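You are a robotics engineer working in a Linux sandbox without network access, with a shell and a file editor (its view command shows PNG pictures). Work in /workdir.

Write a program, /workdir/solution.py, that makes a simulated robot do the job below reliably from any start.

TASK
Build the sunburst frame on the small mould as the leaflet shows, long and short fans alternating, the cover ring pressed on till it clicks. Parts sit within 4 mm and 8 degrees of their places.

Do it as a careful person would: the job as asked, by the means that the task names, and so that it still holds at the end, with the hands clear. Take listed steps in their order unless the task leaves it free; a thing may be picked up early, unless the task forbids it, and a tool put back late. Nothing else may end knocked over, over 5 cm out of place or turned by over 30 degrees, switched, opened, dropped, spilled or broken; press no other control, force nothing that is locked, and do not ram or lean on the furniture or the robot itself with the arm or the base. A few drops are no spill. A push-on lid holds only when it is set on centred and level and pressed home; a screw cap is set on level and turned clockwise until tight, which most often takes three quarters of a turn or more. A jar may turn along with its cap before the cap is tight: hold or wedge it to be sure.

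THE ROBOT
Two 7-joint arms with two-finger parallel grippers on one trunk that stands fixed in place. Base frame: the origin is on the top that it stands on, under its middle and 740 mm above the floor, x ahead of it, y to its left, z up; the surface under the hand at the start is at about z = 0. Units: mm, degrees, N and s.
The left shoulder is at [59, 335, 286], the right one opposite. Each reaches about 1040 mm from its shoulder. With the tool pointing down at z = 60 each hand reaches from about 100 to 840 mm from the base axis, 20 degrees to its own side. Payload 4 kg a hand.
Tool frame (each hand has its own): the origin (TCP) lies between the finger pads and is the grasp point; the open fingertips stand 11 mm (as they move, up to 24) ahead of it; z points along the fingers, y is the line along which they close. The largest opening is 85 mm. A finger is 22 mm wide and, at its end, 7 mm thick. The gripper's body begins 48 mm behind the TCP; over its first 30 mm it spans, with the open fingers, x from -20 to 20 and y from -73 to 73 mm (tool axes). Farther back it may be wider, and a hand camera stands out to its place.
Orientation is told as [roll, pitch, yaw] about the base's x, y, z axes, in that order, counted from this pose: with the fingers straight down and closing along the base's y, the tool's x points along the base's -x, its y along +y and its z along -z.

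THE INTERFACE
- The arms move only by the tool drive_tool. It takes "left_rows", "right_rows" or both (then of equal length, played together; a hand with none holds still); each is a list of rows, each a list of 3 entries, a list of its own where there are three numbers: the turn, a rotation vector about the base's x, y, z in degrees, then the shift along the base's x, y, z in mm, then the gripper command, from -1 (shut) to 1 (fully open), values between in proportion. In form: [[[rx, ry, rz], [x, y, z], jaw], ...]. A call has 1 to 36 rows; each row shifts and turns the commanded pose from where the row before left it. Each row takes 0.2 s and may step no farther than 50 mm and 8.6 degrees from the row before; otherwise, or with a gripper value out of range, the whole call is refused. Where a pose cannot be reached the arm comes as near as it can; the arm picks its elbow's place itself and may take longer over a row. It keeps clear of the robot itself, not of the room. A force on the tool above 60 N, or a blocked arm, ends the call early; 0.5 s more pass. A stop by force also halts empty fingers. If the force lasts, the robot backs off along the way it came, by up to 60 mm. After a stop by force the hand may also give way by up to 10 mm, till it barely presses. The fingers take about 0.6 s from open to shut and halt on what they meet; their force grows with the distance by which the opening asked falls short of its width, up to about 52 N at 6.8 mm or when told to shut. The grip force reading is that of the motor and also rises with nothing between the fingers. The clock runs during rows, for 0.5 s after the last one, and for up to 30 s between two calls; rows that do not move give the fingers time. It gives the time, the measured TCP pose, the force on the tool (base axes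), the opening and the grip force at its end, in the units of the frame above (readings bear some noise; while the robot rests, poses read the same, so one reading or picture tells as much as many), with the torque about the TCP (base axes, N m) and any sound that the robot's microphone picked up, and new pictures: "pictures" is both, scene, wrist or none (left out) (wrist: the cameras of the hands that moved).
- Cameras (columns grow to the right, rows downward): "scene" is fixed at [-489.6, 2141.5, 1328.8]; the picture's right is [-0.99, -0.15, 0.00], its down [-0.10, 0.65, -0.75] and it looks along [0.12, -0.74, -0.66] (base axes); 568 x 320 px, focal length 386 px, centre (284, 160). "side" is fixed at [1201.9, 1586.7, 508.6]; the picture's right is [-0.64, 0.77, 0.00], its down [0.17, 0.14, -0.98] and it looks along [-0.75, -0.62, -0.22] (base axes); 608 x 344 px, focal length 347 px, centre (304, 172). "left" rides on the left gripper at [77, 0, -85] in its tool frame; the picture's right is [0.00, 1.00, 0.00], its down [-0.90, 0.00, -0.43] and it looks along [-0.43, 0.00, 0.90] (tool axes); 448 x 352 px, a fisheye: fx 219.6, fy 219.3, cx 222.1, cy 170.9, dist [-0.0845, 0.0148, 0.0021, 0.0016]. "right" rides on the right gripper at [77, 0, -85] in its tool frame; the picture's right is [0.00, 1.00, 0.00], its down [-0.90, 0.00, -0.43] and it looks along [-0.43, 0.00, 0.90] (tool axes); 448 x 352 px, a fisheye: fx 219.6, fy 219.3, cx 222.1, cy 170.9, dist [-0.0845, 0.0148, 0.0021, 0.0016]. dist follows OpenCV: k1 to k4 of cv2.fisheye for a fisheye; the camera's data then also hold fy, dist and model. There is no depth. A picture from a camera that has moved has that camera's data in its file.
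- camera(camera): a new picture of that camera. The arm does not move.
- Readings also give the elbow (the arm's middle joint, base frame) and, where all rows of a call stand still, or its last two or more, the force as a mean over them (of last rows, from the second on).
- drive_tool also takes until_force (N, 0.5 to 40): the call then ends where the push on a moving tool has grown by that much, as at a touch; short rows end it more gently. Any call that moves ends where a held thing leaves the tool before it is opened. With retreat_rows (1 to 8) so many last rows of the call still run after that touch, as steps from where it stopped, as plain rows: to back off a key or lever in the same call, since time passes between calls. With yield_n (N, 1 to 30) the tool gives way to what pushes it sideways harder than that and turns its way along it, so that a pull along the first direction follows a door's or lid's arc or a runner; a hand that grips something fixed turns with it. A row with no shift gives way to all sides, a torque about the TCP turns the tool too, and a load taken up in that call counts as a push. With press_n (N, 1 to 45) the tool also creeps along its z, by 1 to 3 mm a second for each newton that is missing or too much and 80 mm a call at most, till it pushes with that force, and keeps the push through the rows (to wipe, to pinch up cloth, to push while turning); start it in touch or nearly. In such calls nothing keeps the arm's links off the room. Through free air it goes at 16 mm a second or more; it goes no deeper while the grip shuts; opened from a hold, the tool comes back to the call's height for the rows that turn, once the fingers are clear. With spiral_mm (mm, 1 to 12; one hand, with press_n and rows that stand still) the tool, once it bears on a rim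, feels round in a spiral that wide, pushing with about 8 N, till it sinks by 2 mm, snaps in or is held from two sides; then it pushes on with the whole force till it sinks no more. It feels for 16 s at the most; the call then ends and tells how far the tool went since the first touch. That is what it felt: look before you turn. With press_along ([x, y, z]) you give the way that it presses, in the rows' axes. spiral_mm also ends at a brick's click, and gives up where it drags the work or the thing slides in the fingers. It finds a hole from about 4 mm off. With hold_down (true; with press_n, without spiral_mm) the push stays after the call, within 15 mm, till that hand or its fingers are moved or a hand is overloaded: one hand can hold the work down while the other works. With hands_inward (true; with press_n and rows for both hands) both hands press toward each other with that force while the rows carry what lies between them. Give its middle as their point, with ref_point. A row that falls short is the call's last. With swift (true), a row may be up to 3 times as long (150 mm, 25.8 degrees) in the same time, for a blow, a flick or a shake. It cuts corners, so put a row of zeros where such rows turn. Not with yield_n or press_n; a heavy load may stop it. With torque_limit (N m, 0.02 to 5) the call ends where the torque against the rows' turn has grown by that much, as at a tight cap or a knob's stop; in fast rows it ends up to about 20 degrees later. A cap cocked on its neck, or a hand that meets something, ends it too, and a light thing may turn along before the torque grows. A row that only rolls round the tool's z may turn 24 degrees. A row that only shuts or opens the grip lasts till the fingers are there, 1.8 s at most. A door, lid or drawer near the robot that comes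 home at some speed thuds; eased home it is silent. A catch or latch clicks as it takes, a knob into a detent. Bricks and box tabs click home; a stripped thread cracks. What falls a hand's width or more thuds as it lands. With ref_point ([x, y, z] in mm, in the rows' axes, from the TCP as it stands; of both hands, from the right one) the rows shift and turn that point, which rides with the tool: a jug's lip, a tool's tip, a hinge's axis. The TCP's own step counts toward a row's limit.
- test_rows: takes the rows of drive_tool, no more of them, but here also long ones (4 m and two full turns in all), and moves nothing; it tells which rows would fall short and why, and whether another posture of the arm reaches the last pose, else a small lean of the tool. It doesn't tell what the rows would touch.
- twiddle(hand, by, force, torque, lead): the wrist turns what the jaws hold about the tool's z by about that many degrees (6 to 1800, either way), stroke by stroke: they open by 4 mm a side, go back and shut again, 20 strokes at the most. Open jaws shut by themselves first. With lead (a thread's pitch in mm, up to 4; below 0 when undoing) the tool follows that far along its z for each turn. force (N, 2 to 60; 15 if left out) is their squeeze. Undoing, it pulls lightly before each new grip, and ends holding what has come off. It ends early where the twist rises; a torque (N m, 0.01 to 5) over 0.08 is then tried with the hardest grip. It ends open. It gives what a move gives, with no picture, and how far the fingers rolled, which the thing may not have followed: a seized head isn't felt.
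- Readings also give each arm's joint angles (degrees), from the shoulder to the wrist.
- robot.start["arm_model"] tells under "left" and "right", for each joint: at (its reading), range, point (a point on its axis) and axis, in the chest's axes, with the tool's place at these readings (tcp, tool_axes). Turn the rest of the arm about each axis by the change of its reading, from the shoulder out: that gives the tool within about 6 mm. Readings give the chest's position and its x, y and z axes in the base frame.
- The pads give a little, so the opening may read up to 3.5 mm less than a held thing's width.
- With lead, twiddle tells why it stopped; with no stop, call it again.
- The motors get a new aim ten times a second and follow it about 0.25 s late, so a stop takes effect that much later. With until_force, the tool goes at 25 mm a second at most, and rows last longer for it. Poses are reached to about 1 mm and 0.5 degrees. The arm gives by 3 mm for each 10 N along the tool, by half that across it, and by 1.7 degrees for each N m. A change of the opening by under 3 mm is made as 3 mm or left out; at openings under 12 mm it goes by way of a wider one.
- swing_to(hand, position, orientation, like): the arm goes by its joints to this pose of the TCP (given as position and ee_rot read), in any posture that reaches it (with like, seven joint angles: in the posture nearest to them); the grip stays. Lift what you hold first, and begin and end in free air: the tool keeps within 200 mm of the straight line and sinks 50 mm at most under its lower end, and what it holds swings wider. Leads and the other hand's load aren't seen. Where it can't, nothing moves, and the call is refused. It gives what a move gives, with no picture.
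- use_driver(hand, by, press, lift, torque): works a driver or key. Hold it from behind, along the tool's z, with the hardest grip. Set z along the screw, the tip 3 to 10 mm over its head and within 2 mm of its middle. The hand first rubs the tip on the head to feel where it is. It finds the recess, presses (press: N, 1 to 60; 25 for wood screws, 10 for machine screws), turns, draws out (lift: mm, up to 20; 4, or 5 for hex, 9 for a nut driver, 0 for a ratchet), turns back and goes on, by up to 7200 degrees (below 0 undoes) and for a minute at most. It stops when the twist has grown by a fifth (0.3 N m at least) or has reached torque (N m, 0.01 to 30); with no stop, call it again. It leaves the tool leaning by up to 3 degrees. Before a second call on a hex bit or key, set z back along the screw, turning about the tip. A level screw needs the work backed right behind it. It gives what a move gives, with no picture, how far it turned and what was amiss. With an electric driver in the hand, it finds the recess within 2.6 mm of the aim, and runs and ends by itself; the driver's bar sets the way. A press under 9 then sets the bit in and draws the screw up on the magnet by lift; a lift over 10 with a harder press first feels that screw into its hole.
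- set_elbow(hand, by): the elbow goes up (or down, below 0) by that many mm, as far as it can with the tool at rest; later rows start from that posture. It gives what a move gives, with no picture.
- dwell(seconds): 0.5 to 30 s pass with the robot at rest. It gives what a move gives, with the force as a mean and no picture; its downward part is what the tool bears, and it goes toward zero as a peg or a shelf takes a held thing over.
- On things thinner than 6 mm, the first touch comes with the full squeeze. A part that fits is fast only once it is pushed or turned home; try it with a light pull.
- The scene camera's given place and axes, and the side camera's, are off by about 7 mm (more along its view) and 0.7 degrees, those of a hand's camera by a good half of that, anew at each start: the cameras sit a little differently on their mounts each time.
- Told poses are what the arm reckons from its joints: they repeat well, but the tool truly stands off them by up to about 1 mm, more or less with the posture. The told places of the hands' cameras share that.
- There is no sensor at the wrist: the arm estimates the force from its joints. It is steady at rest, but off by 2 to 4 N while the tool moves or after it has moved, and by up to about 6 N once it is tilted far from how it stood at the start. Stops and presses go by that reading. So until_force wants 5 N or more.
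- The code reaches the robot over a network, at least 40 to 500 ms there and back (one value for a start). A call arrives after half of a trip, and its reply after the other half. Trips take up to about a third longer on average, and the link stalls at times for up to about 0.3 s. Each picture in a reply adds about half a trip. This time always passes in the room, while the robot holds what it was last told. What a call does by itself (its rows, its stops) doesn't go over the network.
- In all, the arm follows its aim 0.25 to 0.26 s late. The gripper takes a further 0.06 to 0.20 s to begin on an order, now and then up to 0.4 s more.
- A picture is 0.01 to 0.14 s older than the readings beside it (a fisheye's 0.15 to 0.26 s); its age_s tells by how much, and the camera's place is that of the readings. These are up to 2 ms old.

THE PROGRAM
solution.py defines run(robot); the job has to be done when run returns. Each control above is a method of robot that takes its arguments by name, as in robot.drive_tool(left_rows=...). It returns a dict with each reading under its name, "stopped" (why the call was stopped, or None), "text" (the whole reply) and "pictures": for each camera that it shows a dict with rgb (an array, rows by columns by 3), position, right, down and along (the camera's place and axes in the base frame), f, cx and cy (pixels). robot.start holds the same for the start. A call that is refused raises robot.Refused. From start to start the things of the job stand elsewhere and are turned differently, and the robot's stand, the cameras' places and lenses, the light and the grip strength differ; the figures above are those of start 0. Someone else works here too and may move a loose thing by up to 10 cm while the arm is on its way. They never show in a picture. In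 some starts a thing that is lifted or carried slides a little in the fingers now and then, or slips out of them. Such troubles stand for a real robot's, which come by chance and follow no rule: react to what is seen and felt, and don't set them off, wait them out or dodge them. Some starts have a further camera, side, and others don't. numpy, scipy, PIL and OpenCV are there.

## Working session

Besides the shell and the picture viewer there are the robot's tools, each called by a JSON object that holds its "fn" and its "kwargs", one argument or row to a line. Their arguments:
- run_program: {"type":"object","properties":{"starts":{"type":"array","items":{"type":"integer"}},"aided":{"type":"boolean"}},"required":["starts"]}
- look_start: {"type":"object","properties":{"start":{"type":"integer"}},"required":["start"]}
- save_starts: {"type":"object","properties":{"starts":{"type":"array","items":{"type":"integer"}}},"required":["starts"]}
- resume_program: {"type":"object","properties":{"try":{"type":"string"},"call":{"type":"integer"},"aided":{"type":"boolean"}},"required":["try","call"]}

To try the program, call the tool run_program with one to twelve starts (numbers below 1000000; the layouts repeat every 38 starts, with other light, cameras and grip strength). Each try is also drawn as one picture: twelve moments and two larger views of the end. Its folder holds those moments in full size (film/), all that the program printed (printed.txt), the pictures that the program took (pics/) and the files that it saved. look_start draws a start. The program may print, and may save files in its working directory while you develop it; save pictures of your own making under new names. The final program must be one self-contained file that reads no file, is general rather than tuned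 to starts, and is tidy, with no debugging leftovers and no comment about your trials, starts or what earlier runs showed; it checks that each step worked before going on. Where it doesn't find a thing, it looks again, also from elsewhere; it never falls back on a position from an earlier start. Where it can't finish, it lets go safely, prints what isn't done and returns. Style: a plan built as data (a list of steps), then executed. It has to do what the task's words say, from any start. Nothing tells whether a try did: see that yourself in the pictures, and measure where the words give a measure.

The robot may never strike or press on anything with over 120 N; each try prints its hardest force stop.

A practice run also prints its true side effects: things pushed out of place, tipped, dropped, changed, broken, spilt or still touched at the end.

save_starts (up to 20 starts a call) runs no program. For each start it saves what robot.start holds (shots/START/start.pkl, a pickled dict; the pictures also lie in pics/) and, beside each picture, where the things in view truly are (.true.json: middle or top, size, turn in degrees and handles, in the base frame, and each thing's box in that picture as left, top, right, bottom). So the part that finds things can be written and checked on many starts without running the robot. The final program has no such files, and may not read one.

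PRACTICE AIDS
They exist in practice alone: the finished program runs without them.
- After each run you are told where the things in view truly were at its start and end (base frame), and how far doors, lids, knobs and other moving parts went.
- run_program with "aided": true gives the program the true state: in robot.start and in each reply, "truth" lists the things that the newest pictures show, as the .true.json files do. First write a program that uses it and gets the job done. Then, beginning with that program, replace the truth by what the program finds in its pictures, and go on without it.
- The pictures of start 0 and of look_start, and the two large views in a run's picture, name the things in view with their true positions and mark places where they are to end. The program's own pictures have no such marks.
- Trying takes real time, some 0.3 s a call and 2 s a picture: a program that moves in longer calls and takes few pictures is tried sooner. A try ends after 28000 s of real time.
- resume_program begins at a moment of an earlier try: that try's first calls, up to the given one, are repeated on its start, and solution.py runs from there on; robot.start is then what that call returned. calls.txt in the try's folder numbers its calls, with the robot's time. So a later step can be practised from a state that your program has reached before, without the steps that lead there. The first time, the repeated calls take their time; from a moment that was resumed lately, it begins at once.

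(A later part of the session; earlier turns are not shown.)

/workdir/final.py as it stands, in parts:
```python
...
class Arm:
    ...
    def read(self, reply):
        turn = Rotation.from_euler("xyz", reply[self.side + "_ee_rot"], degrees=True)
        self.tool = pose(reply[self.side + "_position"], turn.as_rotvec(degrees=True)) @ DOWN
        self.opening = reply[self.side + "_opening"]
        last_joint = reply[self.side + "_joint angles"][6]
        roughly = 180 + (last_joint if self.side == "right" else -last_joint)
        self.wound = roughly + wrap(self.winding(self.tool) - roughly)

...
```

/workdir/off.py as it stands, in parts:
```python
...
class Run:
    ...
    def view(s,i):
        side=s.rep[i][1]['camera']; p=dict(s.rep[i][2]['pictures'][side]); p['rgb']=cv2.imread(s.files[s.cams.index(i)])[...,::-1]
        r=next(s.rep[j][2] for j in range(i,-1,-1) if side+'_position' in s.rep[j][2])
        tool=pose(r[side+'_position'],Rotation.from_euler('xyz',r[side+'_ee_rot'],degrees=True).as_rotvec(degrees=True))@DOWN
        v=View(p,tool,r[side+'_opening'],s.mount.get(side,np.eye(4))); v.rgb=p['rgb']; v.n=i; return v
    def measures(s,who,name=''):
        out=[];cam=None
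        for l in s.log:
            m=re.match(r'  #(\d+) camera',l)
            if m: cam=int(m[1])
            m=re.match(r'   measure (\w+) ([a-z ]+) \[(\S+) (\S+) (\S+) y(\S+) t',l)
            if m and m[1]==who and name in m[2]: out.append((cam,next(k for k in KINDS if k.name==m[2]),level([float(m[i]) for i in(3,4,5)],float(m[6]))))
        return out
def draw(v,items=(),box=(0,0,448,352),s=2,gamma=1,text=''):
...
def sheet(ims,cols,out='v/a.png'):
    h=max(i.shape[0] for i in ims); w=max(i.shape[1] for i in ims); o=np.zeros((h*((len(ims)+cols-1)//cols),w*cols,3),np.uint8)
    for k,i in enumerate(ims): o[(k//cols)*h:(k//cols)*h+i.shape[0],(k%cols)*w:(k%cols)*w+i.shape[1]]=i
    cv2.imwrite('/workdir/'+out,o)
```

View /workdir/runs/017_start109/film.png

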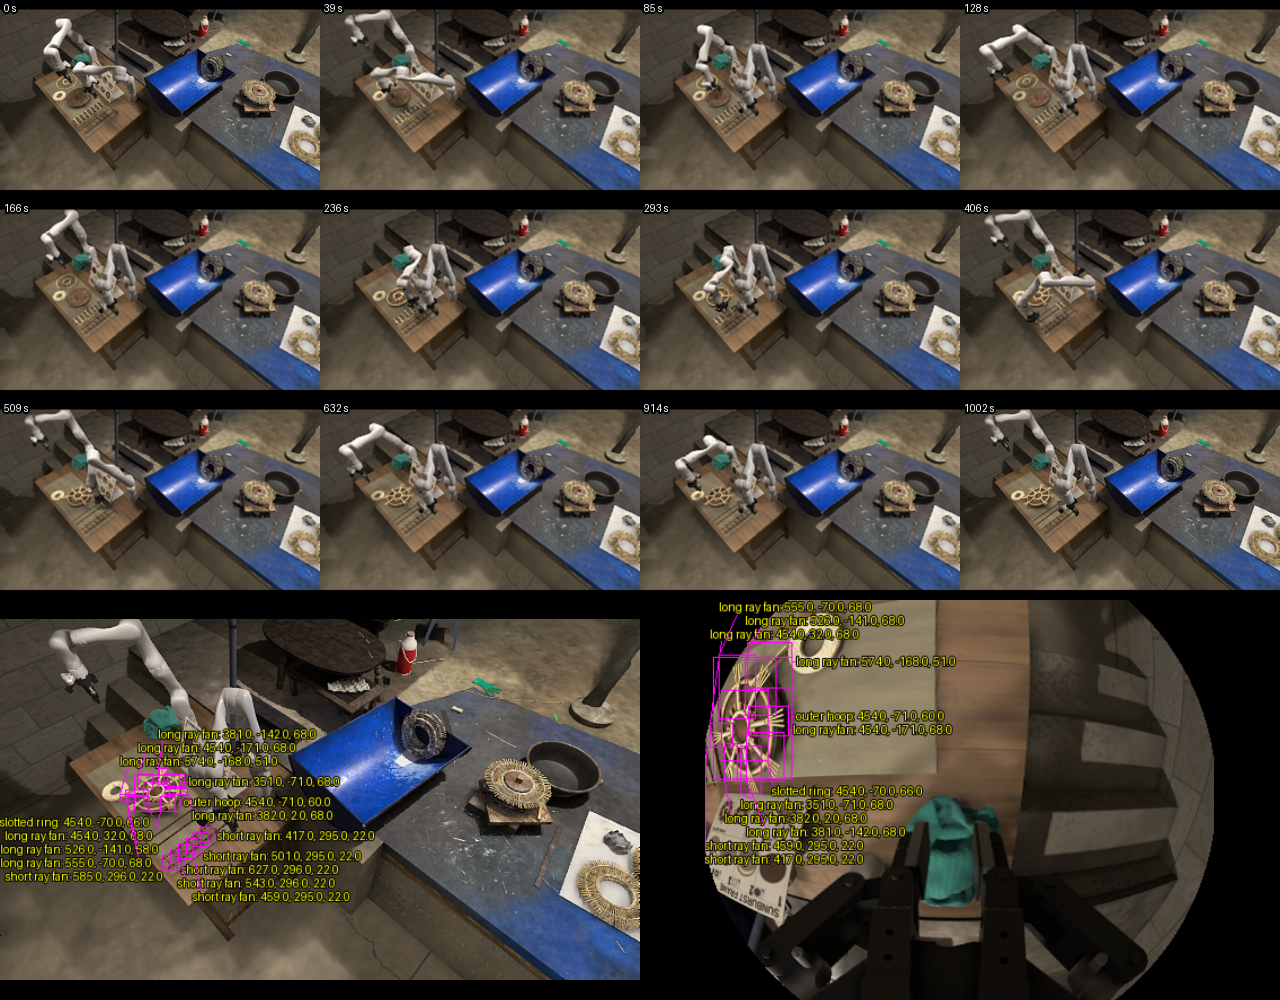

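```bash
cd /workdir && sed -n 314,366p runs/017_start109/log.txt | cut -c1-215
```

```text
  #195 t401 l n6 [626.7, 147.7, 71.3] [-0.1, 0.1, 90.0] Fz 1.1 op 23.8  
  #196 camera {'camera': 'left'}
   measure find long fan [627.4 110.7 19.9 y90.3 t0.0] d [ 0.  -0.1 -0.1] [0.  0.  0.2] sup 0.95 0.90
take long fan [627.4 110.7 19.9 y90.3 t0.0] [37.0 0.0 16.7 y180.0 t0.0] None
  #197 t403 l n2 [627.3, 147.3, 69.5] [-0.1, 0.1, 90.5] Fz 1.7 op 23.8  
  #198 t406 l n9 until_force=8 [626.5, 147.9, 36.0] [-0.1, 0.1, 90.5] Fz 1.7 op 23.8  
  #199 t408 l n2 [627.0, 147.8, 36.5] [-0.2, 0.1, 90.5] Fz 2.0 op 11.9  
  #200 t409 l n4 [626.6, 147.8, 48.3] [-0.2, 0.1, 90.5] Fz -0.3 op 11.9  
put long fan 10 [37.1 0.0 16.6 y-179.8 t0.2]
  #201 t414 l n22 [513.6, -127.8, 114.3] [0.0, 0.1, -44.5] Fz 2.3 op 11.6  
  #202 camera {'camera': 'left'}
   measure track slotted ring [454.4 -70.4 57.0 y90.4 t0.0] d [-0.   0.4  0. ] [0. 0. 0.] sup 0.88
   measure in_hand long fan [486.4 -101.0 97.6 y-44.7 t0.0] d [-1.1  0.  -0.2] [-0.2 -0.  -0. ] sup 0.22
  #203 t416 l n2 [513.5, -127.4, 112.8] [0.0, 0.0, -44.5] Fz 3.3 op 11.6  
  #204 t420 l n13 until_force=6 [513.0, -128.0, 81.8] [0.0, -0.1, -44.5] Fz 3.1 op 11.6  
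  #205 t421 l n2 [512.8, -128.0, 80.6] [0.0, 0.4, -44.5] Fz -0.3 op 19.1  
  #206 t423 l n4 [513.1, -127.8, 100.5] [0.0, 0.4, -44.5] Fz -1.0 op 19.1  
check long fan 10
  #207 t424 l n2 [512.2, -128.1, 125.7] [0.0, 0.4, -44.5] Fz 0.2 op 19.1  
  #208 t426 l n4 [514.7, -129.9, 162.3] [0.0, 0.1, -44.5] Fz 1.6 op 60.4  
  #209 camera {'camera': 'left'}
   measure track slotted ring [454.6 -70.5 57.0 y90.4 t0.0] d [-0.1 -0.2  0. ] [0.  0.  0.1] sup 0.93
   measure sits long fan [487.7 -102.8 68.0 y-44.9 t0.0] d [ 0.9 -0.   0. ] [ 0.   0.  -0.3] sup 0.18
  !! not seated long fan 10
  #210 t429 l n9 [539.3, -61.3, 161.4] [-0.1, -0.2, 5.6] Fz -0.1 op 60.4  
  #211 camera {'camera': 'left'}
   measure track slotted ring [454.7 -70.4 57.0 y90.4 t0.0] d [ 0.1 -0.2  0. ] [ 0.  0. -0.] sup 0.94
   measure sits long fan [488.2 -103.6 68.2 y-44.4 t0.0] d [1.9 0.1 0.2] [0.  0.  0.2] sup 0.18 0.28
  !! not seated long fan 10
  #212 t437 l n34 [449.2, -154.6, 161.7] [-0.1, -0.2, -94.2] Fz 1.8 op 60.4  
  #213 camera {'camera': 'left'}
   measure track slotted ring [454.7 -70.4 57.0 y90.3 t0.0] d [-0.  0.  0.] [ 0.   0.  -0.1] sup 0.95
   measure sits long fan [488.4 -103.6 68.2 y-44.6 t0.0] d [2.  0.3 0.2] [0.  0.  0.1] sup 0.18 0.28 0.25
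  !! not seated long fan 10
comb long fan 10 [ 526.42188361 -141.40612641   68.        ]
  #214 t441 l n14 [552.7, -90.9, 199.9] [-0.1, -0.1, -179.9] Fz 1.1 op 85.1  
  #215 camera {'camera': 'left'}
  #216 t444 l n5 [525.1, -162.6, 200.0] [-0.1, -0.1, -179.8] Fz 0.6 op 85.1  
  #217 camera {'camera': 'left'}
  #218 t446 l n5 [477.0, -141.4, 200.6] [-0.1, 0.0, -179.8] Fz 2.0 op 85.1  
  #219 camera {'camera': 'left'}
   measure sits long fan [489.5 -103.7 66.2 y-44.3 t0.0] d [ 2.8  1.2 -1.8] [0.  0.  0.4] sup 0.18 0.29 0.30
  !! not seated long fan 10
note_strays long fan [ 526.42188361 -141.40612641   68.        ]
   detect long fan 0.46[460.3 -185.7 47.5 y20.9 t18.2] 0.48[521.9 -132.8 80.8 y-39.3 t21.0] 0.48[359.5 -148.2 47.5 y31.2 t28.1] 0.61[364.7 -146.4 53.6 y26.6 t27.7] 0.45[442.7 -22.0 55.9 y-26.8 t30.5] 0.47[453.0 -116
  ** setback the long fan does not sit in its place
find long fan 10
  #220 t457 l n8 [469.4, -94.1, 177.4] [0.1, 4.1, 142.5] Fz 1.6 op 24.4  
  #221 camera {'camera': 'left'}
   detect long fan 0.50[342.5 -166.3 8.4 y-20.6 t0.0] 0.41[451.9 -196.4 11.0 y25.8 t0.0] 0.41[562.5 7.2 11.2 y-80.8 t0.0] 0.43[544.7 34.3 10.1 y-66.4 t0.0] 0.45[572.9 -57.9 28.6 y-104.5 t0.0] 0.45[571.4 -14.1 9.9 y-
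   measure far long fan [558.3 -163.1 67.5 y141.6 t5.6] d [ 1.4 -0.2 -4.2] [ 0.2  1.3 -1. ] sup 0.44
  #222 t462 l n18 [447.8, -104.9, 197.1] [0.2, -3.5, 26.6] Fz 1.1 op 24.4  
  #223 camera {'camera': 'left'}
```

```bash
cd /workdir && cat > t16.py <<'E'
exec(open('off.py').read())
r=Run(17,109)
ims=[]
for i in (196,202,209,211,213,217):
    v=r.view(i); ims.append(draw(v,[],box=(74,20,374,320),s=2))
sheet(ims,3)
E
python3 t16.py
```

```text
(no output)
```

View /workdir/v/a.png

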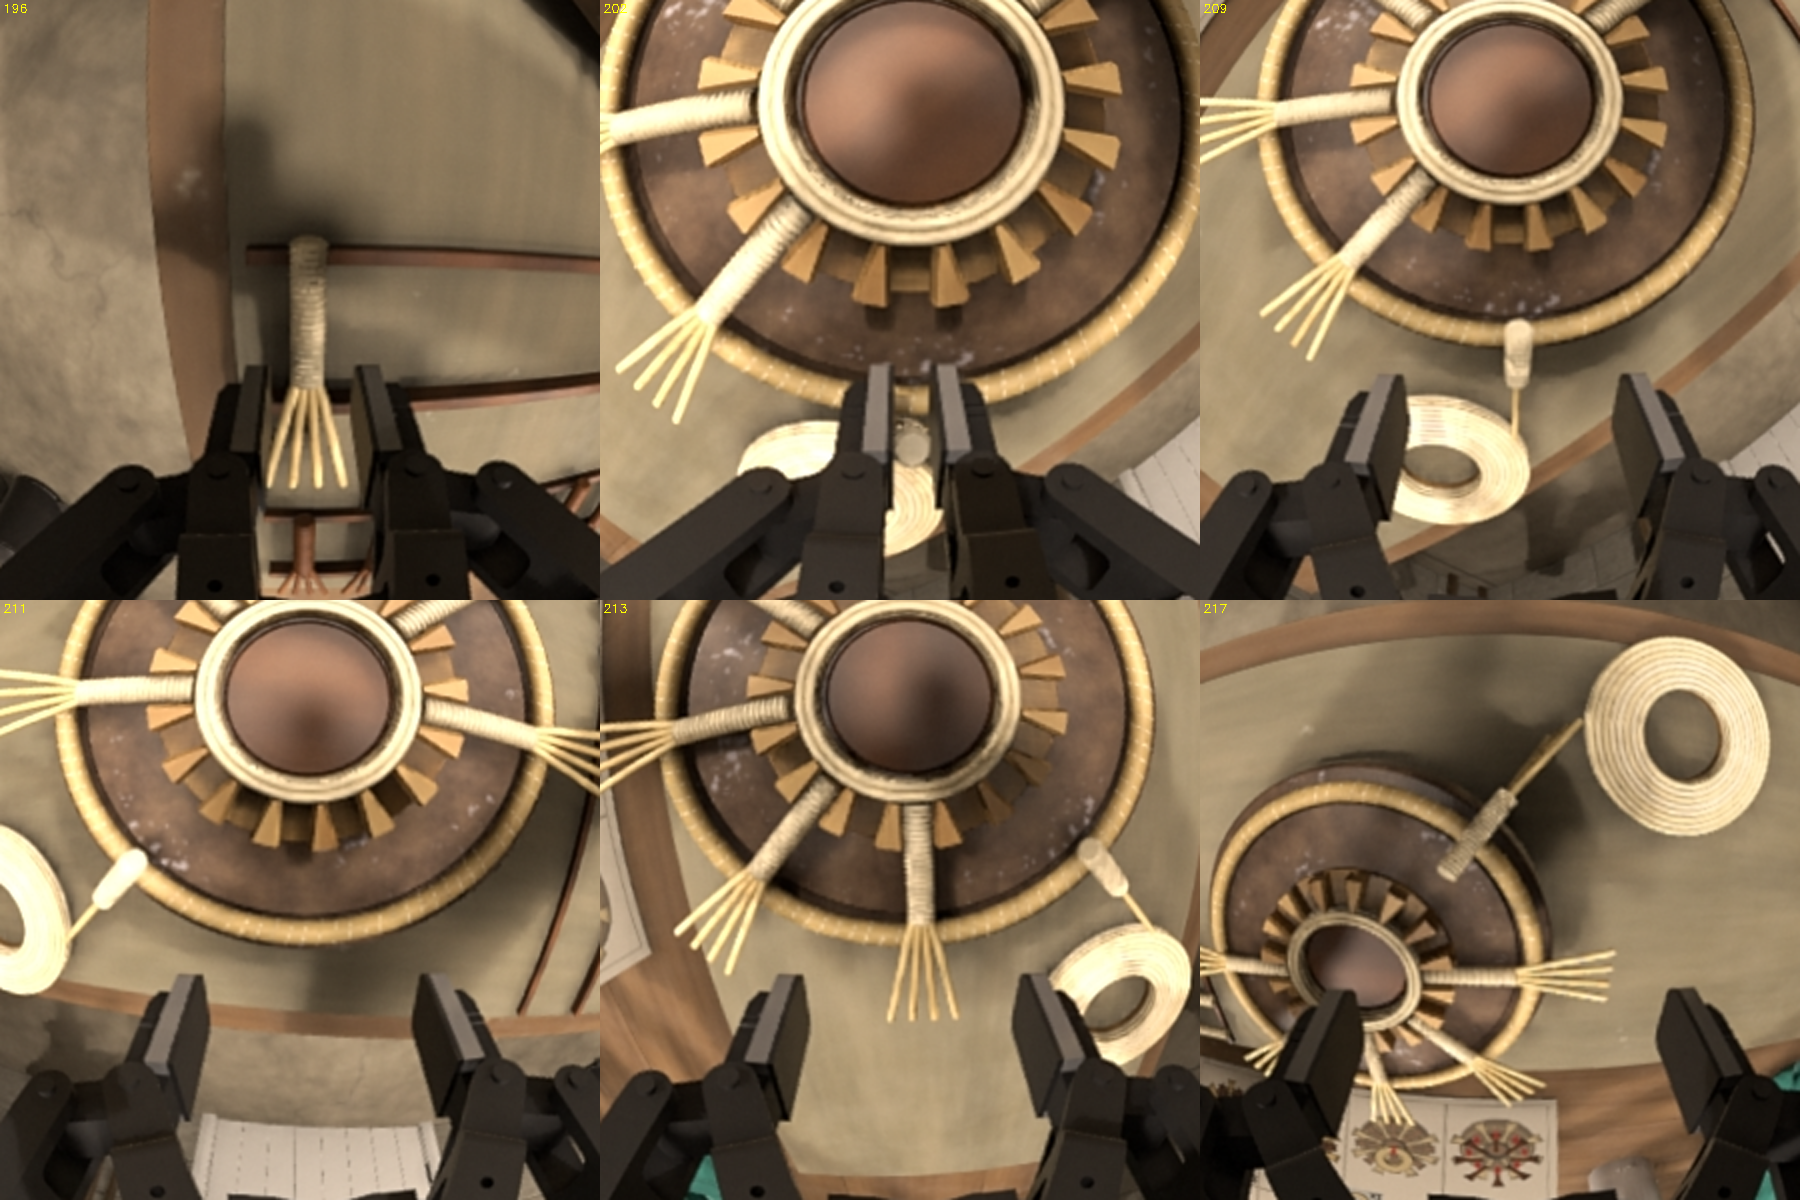

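```bash
cd /workdir && cat > t17.py <<'E'
import re,glob,numpy as np,sys
for d in sorted(glob.glob(f'runs/{int(sys.argv[1]):03d}_*')):
    out={'long':[],'short':[]}; cam=0
    for l in open(d+'/log.txt'):
        m=re.match(r'  #(\d+) camera',l)
        if m: cam=m[1]
        m=re.match(r'   measure in_hand (long|short) fan .* d \[(.*?)\] \[(.*?)\] sup (\S+)',l)
        if m:
            dd=np.array(m[2].split(),float); s=float(m[4])
            out[m[1]].append(f'{s:.2f}'[1:]+(f'(#{cam} {dd[0]:.1f})' if s<.6 or abs(dd[0])>2 else ''))
    print(d[9:],'L',*out['long'],'S',*out['short'])
E
python3 t17.py 17; sed -n 58,72p runs/017_start80/log.txt | cut -c1-200;  sed -n 60,72p runs/017_start86/log.txt | cut -c1-200; sed -n 60,72p runs/017_start106/log.txt | cut -c1-200; sed -n 574,593p runs/017_start106/log.txt | cut -c1-200
```

```text
start102 L .59(#82 0.2) .74 .87 .73 .90 .92 .35(#171 0.1) .88 .92 S .80 .80 .79 .92 .92 .83 .82 .83
start103 L .92 .72 .83 .92 .88 .92 .81 .31(#201 0.8) S .78 .92 .84 .81 .70 .75 .81 .86
start105 L .84 .93 .90 .85 .91 .91 .92 .89 S .79 .92 .76 .81 .19(#286 -0.0) .73 .64 .92
start106 L .56(#109 0.8) .92 .92 .93 .77 .72 .56(#245 1.2) .76 .77 S .83 .84 .87 .89 .77 .83 .92 .92 .92 .84
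start109 L .87 .84 .65 .74(#166 2.3) .76 .22(#202 -1.1) .85 .79 S
start78 L .74 .92 .91 .75 .79 .92 .45(#184 -0.7) .82 S .64 .75 .73 .83 .83 .86 .72 .83
start80 L .77 .88 .90 .90 .77 .93 .83 .77 S .90 .77 .86 .70 .92 .86 .81 .88
start81 L .92 .92 .81 .92 .74 .81 .92 .88 S .88 .82 .83 .88 .85 .79 .89 .82
start82 L .87 .93 .89 .92 .92 .86 .89 .89 S .86 .88 .85 .81 .78 .78 .93 .81
start86 L .46(#109 1.1) .93 .73 .81 .68 .92 .90 .84 S .83 .84 .84 .78 .81 .68 .76 .81
start87 L .75 .88 .78 .88 .78 .92 .77 .89 S .81(#229 2.7) .81 .72 .80 .71 .64 .78 .74
start89 L .72 .92 .92 .82 .92 .53(#177 1.1) .92 .90 S .81 .92 .85 .43(#279 0.5) .79 .60 .78 .72
  #44 t104 r n4 [570.7, -442.8, 47.2] [-0.1, 0.1, -157.6] Fz 0.0 op 12.0  
put hoop 0 [-0.6 -110.1 25.3 y22.5 t0.1]
  #45 t107 r n16 [596.7, -121.3, 108.3] [-0.1, 0.0, -157.5] Fz -0.4 op 12.0  
  #46 camera {'camera': 'right'}
   measure in_hand hoop [553.9 -20.4 85.3 y0.0 t0.0] d [-0.1 -0.7  2.1] [-0. -0.  0.] sup 0.71
  #47 t108 r n2 [597.3, -121.0, 104.7] [-0.1, 0.0, -157.5] Fz -0.1 op 12.0  
  #48 t112 r n13 until_force=6 [596.8, -120.9, 81.3] [-0.1, 0.0, -157.5] Fz 1.3 op 12.0 stopped in row 12 (right hand): the force on the tool changed by as much as was asked; the comm 
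  #49 t113 r n3 [596.8, -120.6, 106.7] [-0.1, 0.0, -157.5] Fz -1.6 op 12.0  
  #50 camera {'camera': 'right'}
   measure in_hand hoop [554.2 -19.6 83.2 y0.0 t0.0] d [ 0.1  0.2 -0.5] [-0. -0.  0.] sup 0.66
  #51 t114 r n2 [597.0, -120.5, 105.3] [-0.1, 0.0, -157.5] Fz -1.5 op 12.0  
  #52 t117 r n13 until_force=6 [596.6, -120.7, 81.4] [-0.1, 0.0, -157.5] Fz 2.4 op 12.0 stopped in row 12 (right hand): the force on the tool changed by as much as was asked; the comm 
  #53 t118 r n3 [597.3, -120.8, 107.6] [-0.1, 0.0, -157.5] Fz 0.9 op 12.0  
  ** setback the hoop did not go into its place
  !! put Setback('the hoop did not go into its place')
  #45 t126 r n16 [547.8, -122.0, 108.3] [0.1, 0.1, -157.2] Fz 0.0 op 12.1  
  #46 camera {'camera': 'right'}
   measure in_hand hoop [504.8 -21.4 85.5 y0.4 t0.0] d [ 0.6 -0.7  1.9] [-0.1  0.3  0. ] sup 0.69
  #47 t128 r n2 [546.9, -122.3, 104.3] [0.1, 0.1, -157.3] Fz -0.4 op 12.1  
  #48 t132 r n13 until_force=6 [548.2, -121.8, 81.4] [0.1, 0.1, -157.2] Fz -1.4 op 12.1 stopped in row 13 (right hand): the force on the tool changed by as much as was asked; the comm 
  #49 t133 r n3 [546.7, -121.4, 106.6] [0.1, 0.1, -157.3] Fz 0.4 op 12.1  
  #50 camera {'camera': 'right'}
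   measure in_hand hoop [503.9 -20.5 83.2 y0.3 t0.0] d [ 0.   0.3 -0.6] [ 0. -0.  0.] sup 0.66
  #51 t136 r n2 [546.8, -121.5, 105.1] [0.1, 0.1, -157.3] Fz 0.2 op 12.1  
  #52 t139 r n13 until_force=6 [547.3, -121.0, 81.1] [0.1, 0.1, -157.3] Fz 2.3 op 12.1 stopped in row 12 (right hand): the force on the tool changed by as much as was asked; the comm 
  #53 t140 r n3 [546.2, -121.8, 107.3] [0.1, 0.1, -157.3] Fz -0.3 op 12.1  
  ** setback the hoop did not go into its place
  !! put Setback('the hoop did not go into its place')
  #45 t113 r n16 [548.9, -121.7, 109.8] [-0.5, 0.3, -157.5] Fz -0.1 op 12.0  
  #46 camera {'camera': 'right'}
   measure in_hand hoop [506.8 -20.6 86.3 y-0.0 t0.0] d [ 0.5 -1.   1.6] [-0.3 -0.  -0. ] sup 0.76
  #47 t115 r n2 [547.5, -121.3, 105.2] [-0.5, 0.2, -157.5] Fz -0.1 op 12.0  
  #48 t118 r n13 until_force=6 [547.9, -121.0, 81.1] [-0.5, 0.3, -157.5] Fz -0.1 op 12.0 stopped in row 13 (right hand): the force on the tool changed by as much as was asked; the comm 
  #49 t120 r n3 [547.5, -120.1, 107.4] [-0.5, 0.3, -157.5] Fz -1.7 op 12.0  
  #50 camera {'camera': 'right'}
   measure in_hand hoop [505.5 -19.1 84.1 y-0.0 t0.0] d [ 0.1 -0.1  0.2] [-0. -0.  0.] sup 0.81
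  #51 t121 r n2 [547.1, -120.2, 104.8] [-0.5, 0.2, -157.5] Fz -2.0 op 12.0  
  #52 t125 r n13 until_force=6 [547.6, -120.3, 81.2] [-0.5, 0.3, -157.5] Fz 0.3 op 12.0 stopped in row 13 (right hand): the force on the tool changed by as much as was asked; the comm 
  #53 t126 r n3 [546.7, -120.9, 107.0] [-0.5, 0.3, -157.5] Fz -0.3 op 12.0  
  ** setback the hoop did not go into its place
  !! put Setback('the hoop did not go into its place')
  #359 t698 l n2 [509.5, 337.6, 71.0] [-0.1, 0.0, 90.1] Fz 1.1 op 23.6  
  #360 t700 l n9 until_force=8 [509.7, 337.7, 36.8] [-0.1, 0.1, 90.1] Fz 0.4 op 23.6  
  #361 t702 l n2 [509.7, 337.8, 37.0] [-0.1, 0.1, 90.1] Fz 0.6 op 12.0  
  #362 t704 l n4 [509.9, 337.7, 49.4] [-0.1, 0.1, 90.1] Fz -0.2 op 11.6  
put short fan 11 [37.4 0.2 16.0 y-179.8 t0.1]
  #363 t708 l n19 [585.3, -47.0, 113.9] [-0.1, -0.1, -20.0] Fz 0.8 op 11.6  
  #364 camera {'camera': 'left'}
   measure track slotted ring [506.9 -19.4 57.0 y92.3 t0.0] d [0.2 0.1 0. ] [ 0.   0.  -0.1] sup 0.92
   measure in_hand short fan [551.5 -34.6 97.9 y-20.1 t0.0] d [ 1.3 -0.  -0.1] [-0.   0.2  0. ] sup 0.83
  #365 t710 l n2 [584.5, -47.4, 111.4] [-0.1, -0.1, -20.0] Fz 0.7 op 11.6  
  #366 t713 l n13 until_force=6 [585.0, -47.9, 88.8] [-0.1, -0.1, -20.0] Fz 2.4 op 11.6 stopped in row 13 (left hand): the force on the tool changed by as much as was asked; the comma 
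  #367 t714 l n3 [584.4, -47.9, 113.8] [0.1, 0.5, -20.0] Fz 0.2 op 11.6  
  #368 camera {'camera': 'left'}
   measure track slotted ring [507.1 -19.6 57.0 y92.3 t0.0] d [-0.2 -0.1  0. ] [0.  0.  0.1] sup 0.92
   measure in_hand short fan [547.9 -34.3 97.7 y-20.2 t0.0] d [-1.4  0.  -0.1] [-0.2 -0.4 -0. ] sup 0.92
  #369 t716 l n2 [584.3, -47.6, 111.6] [-0.1, 0.0, -20.0] Fz 0.3 op 11.6  
  #370 t719 l n13 until_force=6 [584.4, -48.0, 88.8] [-0.1, -0.2, -20.0] Fz 1.1 op 11.6 stopped in row 12 (left hand): the force on the tool changed by as much as was asked; the comma 
  #371 t721 l n3 [585.2, -48.2, 113.7] [-0.4, 0.4, -20.0] Fz 0.7 op 11.6  
  ** setback the short fan did not go into its place
  !! put Setback('the short fan did not go into its place')
```

```bash
cd /workdir && cat > t16.py <<'E'
exec(open('off.py').read())
ims=[]
for st,i in ((102,171),(103,201),(105,286),(78,184),(86,109),(89,279),(106,364),(106,368),(109,202),(81,None)):
    r=Run(17,st)
    if i is None: i=r.measures('in_hand','long')[2][0]
    v=r.view(i); ims.append(draw(v,[],box=(144,100,304,330),s=2.25 if 0 else 2,text=str(st)))
sheet(ims,5)
E
python3 t16.py; sed -n 594,660p runs/017_start106/log.txt | cut -c1-200 | grep -v "camera\| l n[0-9]* \["; grep -A8 "^put hoop" runs/017_*/log.txt | grep "until_force" | cut -c6-90
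```

```text
lay_down short fan [509.7 337.4 37.7 y-90.1 t0.0]
  #373 t728 l n14 until_force=6 [509.3, 337.5, 43.3] [-0.2, 0.3, 89.9] Fz 2.0 op 11.6 stopped in row 12 (left hand): the force on the tool changed by as much as was asked; the comma 
comb short fan 11 [509.47282308 345.11255951  46.3998241 ]
   measure sits short fan [549.6 -35.1 67.8 y-20.2 t0.0] d [-0.   0.1 -0.2] [ 0. -0. -0.] sup 0.00 0.00 0.00
  !! not seated short fan 11
note_strays short fan [509.47282308 345.11255951  46.3998241 ]
   detect short fan 0.96[509.9 299.6 20.5 y89.9 t0.0] 0.46[461.8 231.3 20.2 y-175.3 t10.8]
inspect
   measure track slotted ring [507.0 -19.5 57.0 y92.3 t0.0] d [0.1 0.1 0. ] [0. 0. 0.] sup 0.95
   measure track slotted ring [506.9 -19.2 57.0 y92.2 t0.0] d [0.3 0.  0. ] [ 0.   0.  -0.1] sup 0.98
   measure track slotted ring [506.6 -19.6 57.0 y92.3 t0.0] d [-0.5  0.4  0. ] [0.  0.  0.1] sup 0.98
   measure track slotted ring [506.9 -19.8 57.0 y92.4 t0.0] d [-0.2 -0.3  0. ] [0.  0.  0.1] sup 0.97
   measure sits short fan [491.1 -63.5 66.4 y-112.5 t0.0] d [ 1.2 -1.8 -1.6] [ 0.   0.  -2.4] sup 0.83 0.00 0.91 0.91
   measure sits long fan [460.0 -19.2 66.8 y-173.7 t0.0] d [ 1.5  1.2 -1.2] [0.  0.  3.9] sup 0.00 0.57 0.54 0.56
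   measure sits long fan [540.7 -50.2 66.9 y-45.3 t0.0] d [ 0.1 -2.1 -1.1] [ 0.   0.  -2.7] sup 0.92 0.88 0.90 0.87
   measure sits short fan [465.5 -4.8 66.5 y157.5 t0.0] d [-1.3 -1.8 -1.5] [ 0.   0.  -2.4] sup 0.00 0.78 0.68 0.91
   measure sits long fan [504.9 27.2 66.1 y89.8 t0.0] d [ 1.7 -2.5 -1.9] [ 0.   0.  -2.6] sup 0.94 0.88 0.94 0.00
   measure sits short fan [527.2 -62.2 66.5 y-66.5 t0.0] d [ 1.7 -0.6 -1.5] [ 0.   0.  -1.4] sup 0.94 0.00 0.88 0.78
   measure sits long fan [476.1 -53.2 67.1 y-135.4 t0.0] d [ 0.1 -2.8 -0.9] [ 0.   0.  -2.8] sup 0.00 0.78 0.96 0.83
   measure sits long fan [554.0 -17.3 66.5 y0.2 t0.0] d [ 1.7 -1.6 -1.5] [ 0.   0.  -2.2] sup 0.88 0.96 0.00 0.91
   measure sits short fan [465.1 -38.4 66.9 y-157.1 t0.0] d [ 0.5 -2.4 -1.1] [ 0.  0. -2.] sup 0.00 0.79 0.78 0.66
   measure sits long fan [471.6 12.4 66.3 y134.4 t0.0] d [ 2.4 -2.7 -1.7] [ 0.  0. -3.] sup 0.94 0.94 0.91 0.94
  !! not seated long fan 2
   measure sits long fan [538.1 15.2 67.0 y44.3 t0.0] d [ 1.5 -2.2 -1. ] [ 0.   0.  -3.1] sup 0.91 0.91 0.88 0.87
   measure sits short fan [487.4 22.4 66.5 y112.2 t0.0] d [ 1.2 -2.2 -1.5] [ 0.   0.  -2.6] sup 0.94 0.86 0.86 0.00
   measure sits long fan [509.0 -65.8 66.0 y-90.4 t0.0] d [ 0.6 -2.6 -2. ] [ 0.   0.  -2.8] sup 0.96 0.00 0.96 0.91
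   measure sits hoop [507.4 -19.5 55.2 y92.4 t0.0] d [ 0.3 -0.5  1.2] [ 0.  0. -0.] sup 0.83 0.83 0.78 0.80
note_strays long fan [506.93405836 -19.80613313  57.        ]
   detect long fan 0.94[470.4 13.3 53.4 y134.2 t6.1] 0.49[543.6 -45.1 74.6 y83.4 t30.5] 0.46[548.2 -41.2 71.6 y-146.9 t27.9] 0.42[485.7 20.0 75.4 y-124.0 t28.4]
  ** setback fans have shifted
find long fan 2
   detect long fan 0.52[605.7 74.0 22.4 y152.9 t0.0] 0.54[420.2 -35.0 8.9 y-176.7 t0.0] 0.50[417.2 70.1 9.3 y29.7 t0.0] 0.43[432.2 78.1 18.9 y24.8 t0.0] 0.48[402.8 -36.0 10.7 y166.3 t0.0] 0.46[387.7 -
   measure far long fan [472.4 12.0 54.6 y134.4 t6.7] d [-2.2 -0.3  2. ] [-0.2 -0.6  0.2] sup 0.97
   detect long fan 0.79[472.5 11.8 66.9 y134.4 t0.0] 0.41[466.7 -4.3 104.8 y157.5 t23.2] 0.43[366.2 120.0 17.6 y-42.6 t28.9]
   measure find long fan [472.6 11.9 67.0 y134.4 t0.0] d [-0.  -0.1  0.1] [0. 0. 0.] sup 0.97 0.76 0.82 0.96
take long fan [472.6 11.9 67.0 y134.4 t0.0] [37.0 0.0 16.7 y180.0 t0.0] 4
  #399 t798 l n9 until_force=8 [446.7, 38.9, 83.2] [0.2, 0.1, 134.5] Fz 0.6 op 19.2  
lay_on_rack long fan 4 [37.2 0.4 16.7 y-179.9 t0.2]
lay_down long fan [510.5 195.8 37.8 y-89.6 t0.2]
017_start102/log.txt-  #48 t121 r n13 until_force=6 [597.6, -121.6, 81.2] [0.1, 0.0, 
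017_start103/log.txt-  #48 t122 r n13 until_force=6 [596.5, -121.8, 81.4] [0.0, -0.2,
017_start105/log.txt-  #48 t121 r n13 until_force=6 [596.6, -122.8, 81.2] [0.0, -0.1,
017_start106/log.txt-  #48 t118 r n13 until_force=6 [547.9, -121.0, 81.1] [-0.5, 0.3,
017_start106/log.txt-  #75 t170 r n13 until_force=6 [464.1, -120.8, 81.4] [-0.2, 0.0,
017_start109/log.txt-  #83 t192 r n13 until_force=6 [534.3, -148.0, 79.9] [-0.1, 0.0,
017_start78/log.txt-  #48 t111 r n13 until_force=6 [597.9, -120.1, 81.6] [0.2, 0.1, -
017_start80/log.txt-  #48 t112 r n13 until_force=6 [596.8, -120.9, 81.3] [-0.1, 0.0, 
017_start80/log.txt-  #75 t158 r n13 until_force=6 [512.1, -121.4, 80.5] [-0.4, 0.3, 
017_start81/log.txt-  #48 t119 r n13 until_force=6 [596.9, -121.8, 81.2] [-0.2, -0.2,
017_start82/log.txt-  #48 t117 r n13 until_force=6 [595.8, -120.5, 81.8] [0.0, 0.0, -
017_start86/log.txt-  #48 t132 r n13 until_force=6 [548.2, -121.8, 81.4] [0.1, 0.1, -
017_start86/log.txt-  #75 t189 r n13 until_force=6 [462.6, -120.9, 80.7] [0.0, -0.1, 
017_start87/log.txt-  #58 t126 r n13 until_force=6 [597.4, -122.3, 81.0] [-0.3, -0.2,
017_start89/log.txt-  #58 t124 r n13 until_force=6 [597.2, -122.6, 81.3] [-0.3, -0.1,
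```

View /workdir/v/a.png

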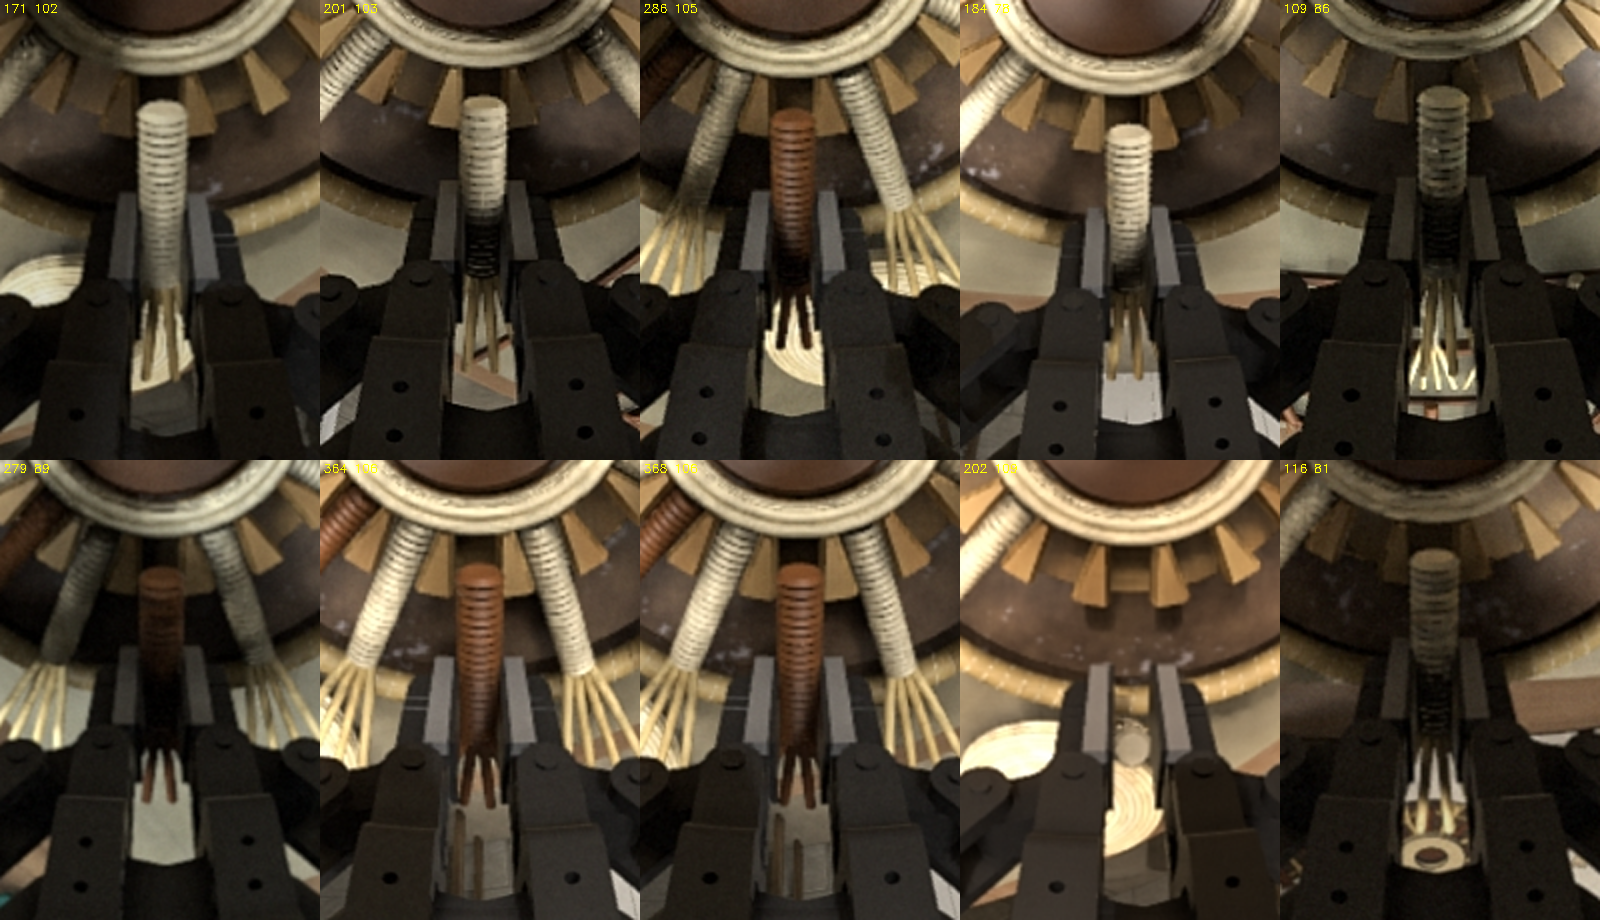

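```bash
cd /workdir && for s in 106 89 82; do echo $s; grep "measure track slotted\|^put\|^press\|setback" runs/017_start$s/log.txt | awk '/^put/{printf "| %s%s ", substr($2,1,1),$4} /^press/{printf "| PRESS "} /setback/{printf "!! "} /track/{printf "%s ", $8}' ; echo; done; cat > t18.py <<'E'
import re,glob,numpy as np,sys
for d in sorted(glob.glob(f'runs/{int(sys.argv[1]):03d}_*')):
    txt=open(d+'/log.txt').read().split('\ninspect')
    for part in txt[-2:]:
        rows=[]
        for l in part.split('\n')[:60]:
            m=re.match(r'   measure sits (long|short) fan .* d \[(.*?)\] \[(.*?)\] sup (.*)',l)
            if m: rows.append([*map(float,m[2].split()),float(m[3].split()[2]),max(map(float,m[4].split()))])
        a=np.array(rows)
        if len(a): print(d[9:],len(a),'mean',a[:,:4].mean(0).round(1),'maxxy %.1f'%np.hypot(a[:,0],a[:,1]).max(),'maxz %.1f'%abs(a[:,2]).max(),'maxyaw %.1f'%abs(a[:,3]).max(),'minsup',a[:,4].min(),end=' || ')
    print()
E
python3 t18.py 17
```

```text
106
| h[-0.5 !! | h[-0.3 | s0 y-0.4 | l0 y89.7 y89.5 | l2 !! | l2 y89.5 y89.3 | l4 y89.4 y89.3 | l6 y89.3 y89.5 | l8 y89.5 y90.2 | l10 y90.2 y91.3 | l12 y91.3 y91.0 | l14 y91.1 y90.6 | s1 y90.5 y90.0 | s3 y90.2 y90.5 | s5 y90.5 y90.6 | s7 y90.5 y91.2 | s9 y91.2 y92.4 | s11 y92.3 y92.3 !! y92.3 y92.2 y92.3 y92.4 !! | l2 y91.2 y90.7 | s11 y90.7 y90.7 | s13 y90.8 y90.8 | s15 y90.7 y90.0 y90.1 y89.9 y90.0 y90.1 | c0 y92.1 y90.8 y90.1 y90.1 y90.1 
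89
!! | h[-0.1 | s0 y-0.1 | l0 y90.3 y90.0 | l2 y90.1 y90.1 | l4 y90.1 y90.4 | l6 y90.3 y91.4 | l8 y91.4 y91.3 | l10 y91.3 y91.5 | l12 y91.4 y91.2 | l14 y91.2 y91.2 | s1 y91.2 y91.2 | s3 y91.3 y91.3 | s5 y91.3 y91.5 | s7 y91.4 y92.4 | s9 y92.4 y92.4 | s11 y92.3 y91.9 | s13 y92.0 y91.3 | s15 y91.3 y90.9 y91.0 y90.7 y91.0 y90.9 | c0 y91.1 y90.3 y90.9 y91.0 y91.0 
82
| h[0.0 !! | s0 y-0.1 | l0 y90.1 y89.8 | l2 y89.8 y89.8 | l4 y89.9 y90.0 | l6 y89.9 y89.7 | l8 y89.7 y89.8 | l10 y89.8 y89.7 | l12 y89.7 y89.5 | l14 y89.5 y89.1 | s1 y89.0 y88.6 | s3 y88.7 y88.6 | s5 y88.6 y88.7 | s7 y88.8 y88.7 | s9 y88.7 y88.9 | s11 y88.9 y88.6 | s13 y88.8 y88.7 | s15 y88.7 y88.4 y88.5 y88.3 y88.4 y88.5 !! y88.3 y88.2 y88.3 y88.4 | c0 y88.5 y86.2 y88.4 y88.4 y87.5 
start102 16 mean [-0.2 -0.9 -1.1 -1.1] maxxy 2.1 maxz 2.0 maxyaw 2.4 minsup 0.86 || start102 16 mean [ 0.1 -0.8 -0.4 -1.3] maxxy 2.2 maxz 1.9 maxyaw 2.2 minsup 0.9 || 
start103 16 mean [ 1.1 -0.4 -1.2 -0.3] maxxy 2.5 maxz 1.9 maxyaw 1.0 minsup 0.88 || start103 16 mean [ 0.4 -1.   0.1  0. ] maxxy 2.1 maxz 0.8 maxyaw 2.0 minsup 0.9 || 
start105 16 mean [-0.1 -0.4  0.  -0.1] maxxy 2.2 maxz 2.0 maxyaw 1.8 minsup 0.83 || start105 16 mean [ 0.1 -0.8 -0.1  0.5] maxxy 2.8 maxz 0.9 maxyaw 2.3 minsup 0.9 || 
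start106 16 mean [ 0.7  1.1 -1.   1.4] maxxy 2.6 maxz 1.5 maxyaw 2.9 minsup 0.86 || start106 16 mean [ 0.2  0.8 -0.1  0.7] maxxy 3.3 maxz 1.9 maxyaw 3.5 minsup 0.86 || 

start78 16 mean [-0.1 -1.4 -0.9 -1.6] maxxy 2.5 maxz 1.7 maxyaw 3.0 minsup 0.85 || start78 16 mean [-0.3 -1.6 -0.4 -0.9] maxxy 2.9 maxz 1.0 maxyaw 5.3 minsup 0.6 || 
start80 16 mean [ 1.1 -0.2 -1.7  0.4] maxxy 3.0 maxz 2.4 maxyaw 1.8 minsup 0.88 || start80 16 mean [ 0.3 -0.2 -0.6  0.2] maxxy 1.6 maxz 2.0 maxyaw 2.3 minsup 0.9 || 
start81 16 mean [-0.3  1.  -0.5  1.4] maxxy 2.4 maxz 1.0 maxyaw 2.6 minsup 0.86 || start81 16 mean [-0.5  1.2  0.   1. ] maxxy 2.9 maxz 1.6 maxyaw 2.3 minsup 0.86 || 
start82 16 mean [ 0.4  1.1 -0.7  1.4] maxxy 3.0 maxz 1.8 maxyaw 3.5 minsup 0.85 || start82 16 mean [-0.   0.9 -0.1  1.4] maxxy 2.1 maxz 1.9 maxyaw 3.0 minsup 0.85 || 
start86 16 mean [ 0.9  0.4 -1.5  0.7] maxxy 1.9 maxz 2.6 maxyaw 2.0 minsup 0.86 || start86 16 mean [-0.   0.4 -0.1  0.7] maxxy 1.4 maxz 0.9 maxyaw 2.1 minsup 0.81 || 
start87 16 mean [ 0.4 -0.2 -1.1 -0.1] maxxy 1.7 maxz 1.9 maxyaw 2.0 minsup 0.86 || start87 16 mean [-0.1 -0.7 -0.2 -0.1] maxxy 1.4 maxz 1.3 maxyaw 2.1 minsup 0.86 || 
start89 16 mean [ 1.3  0.7 -0.9  0.8] maxxy 2.8 maxz 1.6 maxyaw 2.6 minsup 0.9 || start89 16 mean [ 1.   0.1 -0.5  0.5] maxxy 2.1 maxz 2.2 maxyaw 2.8 minsup 0.86 || 
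```

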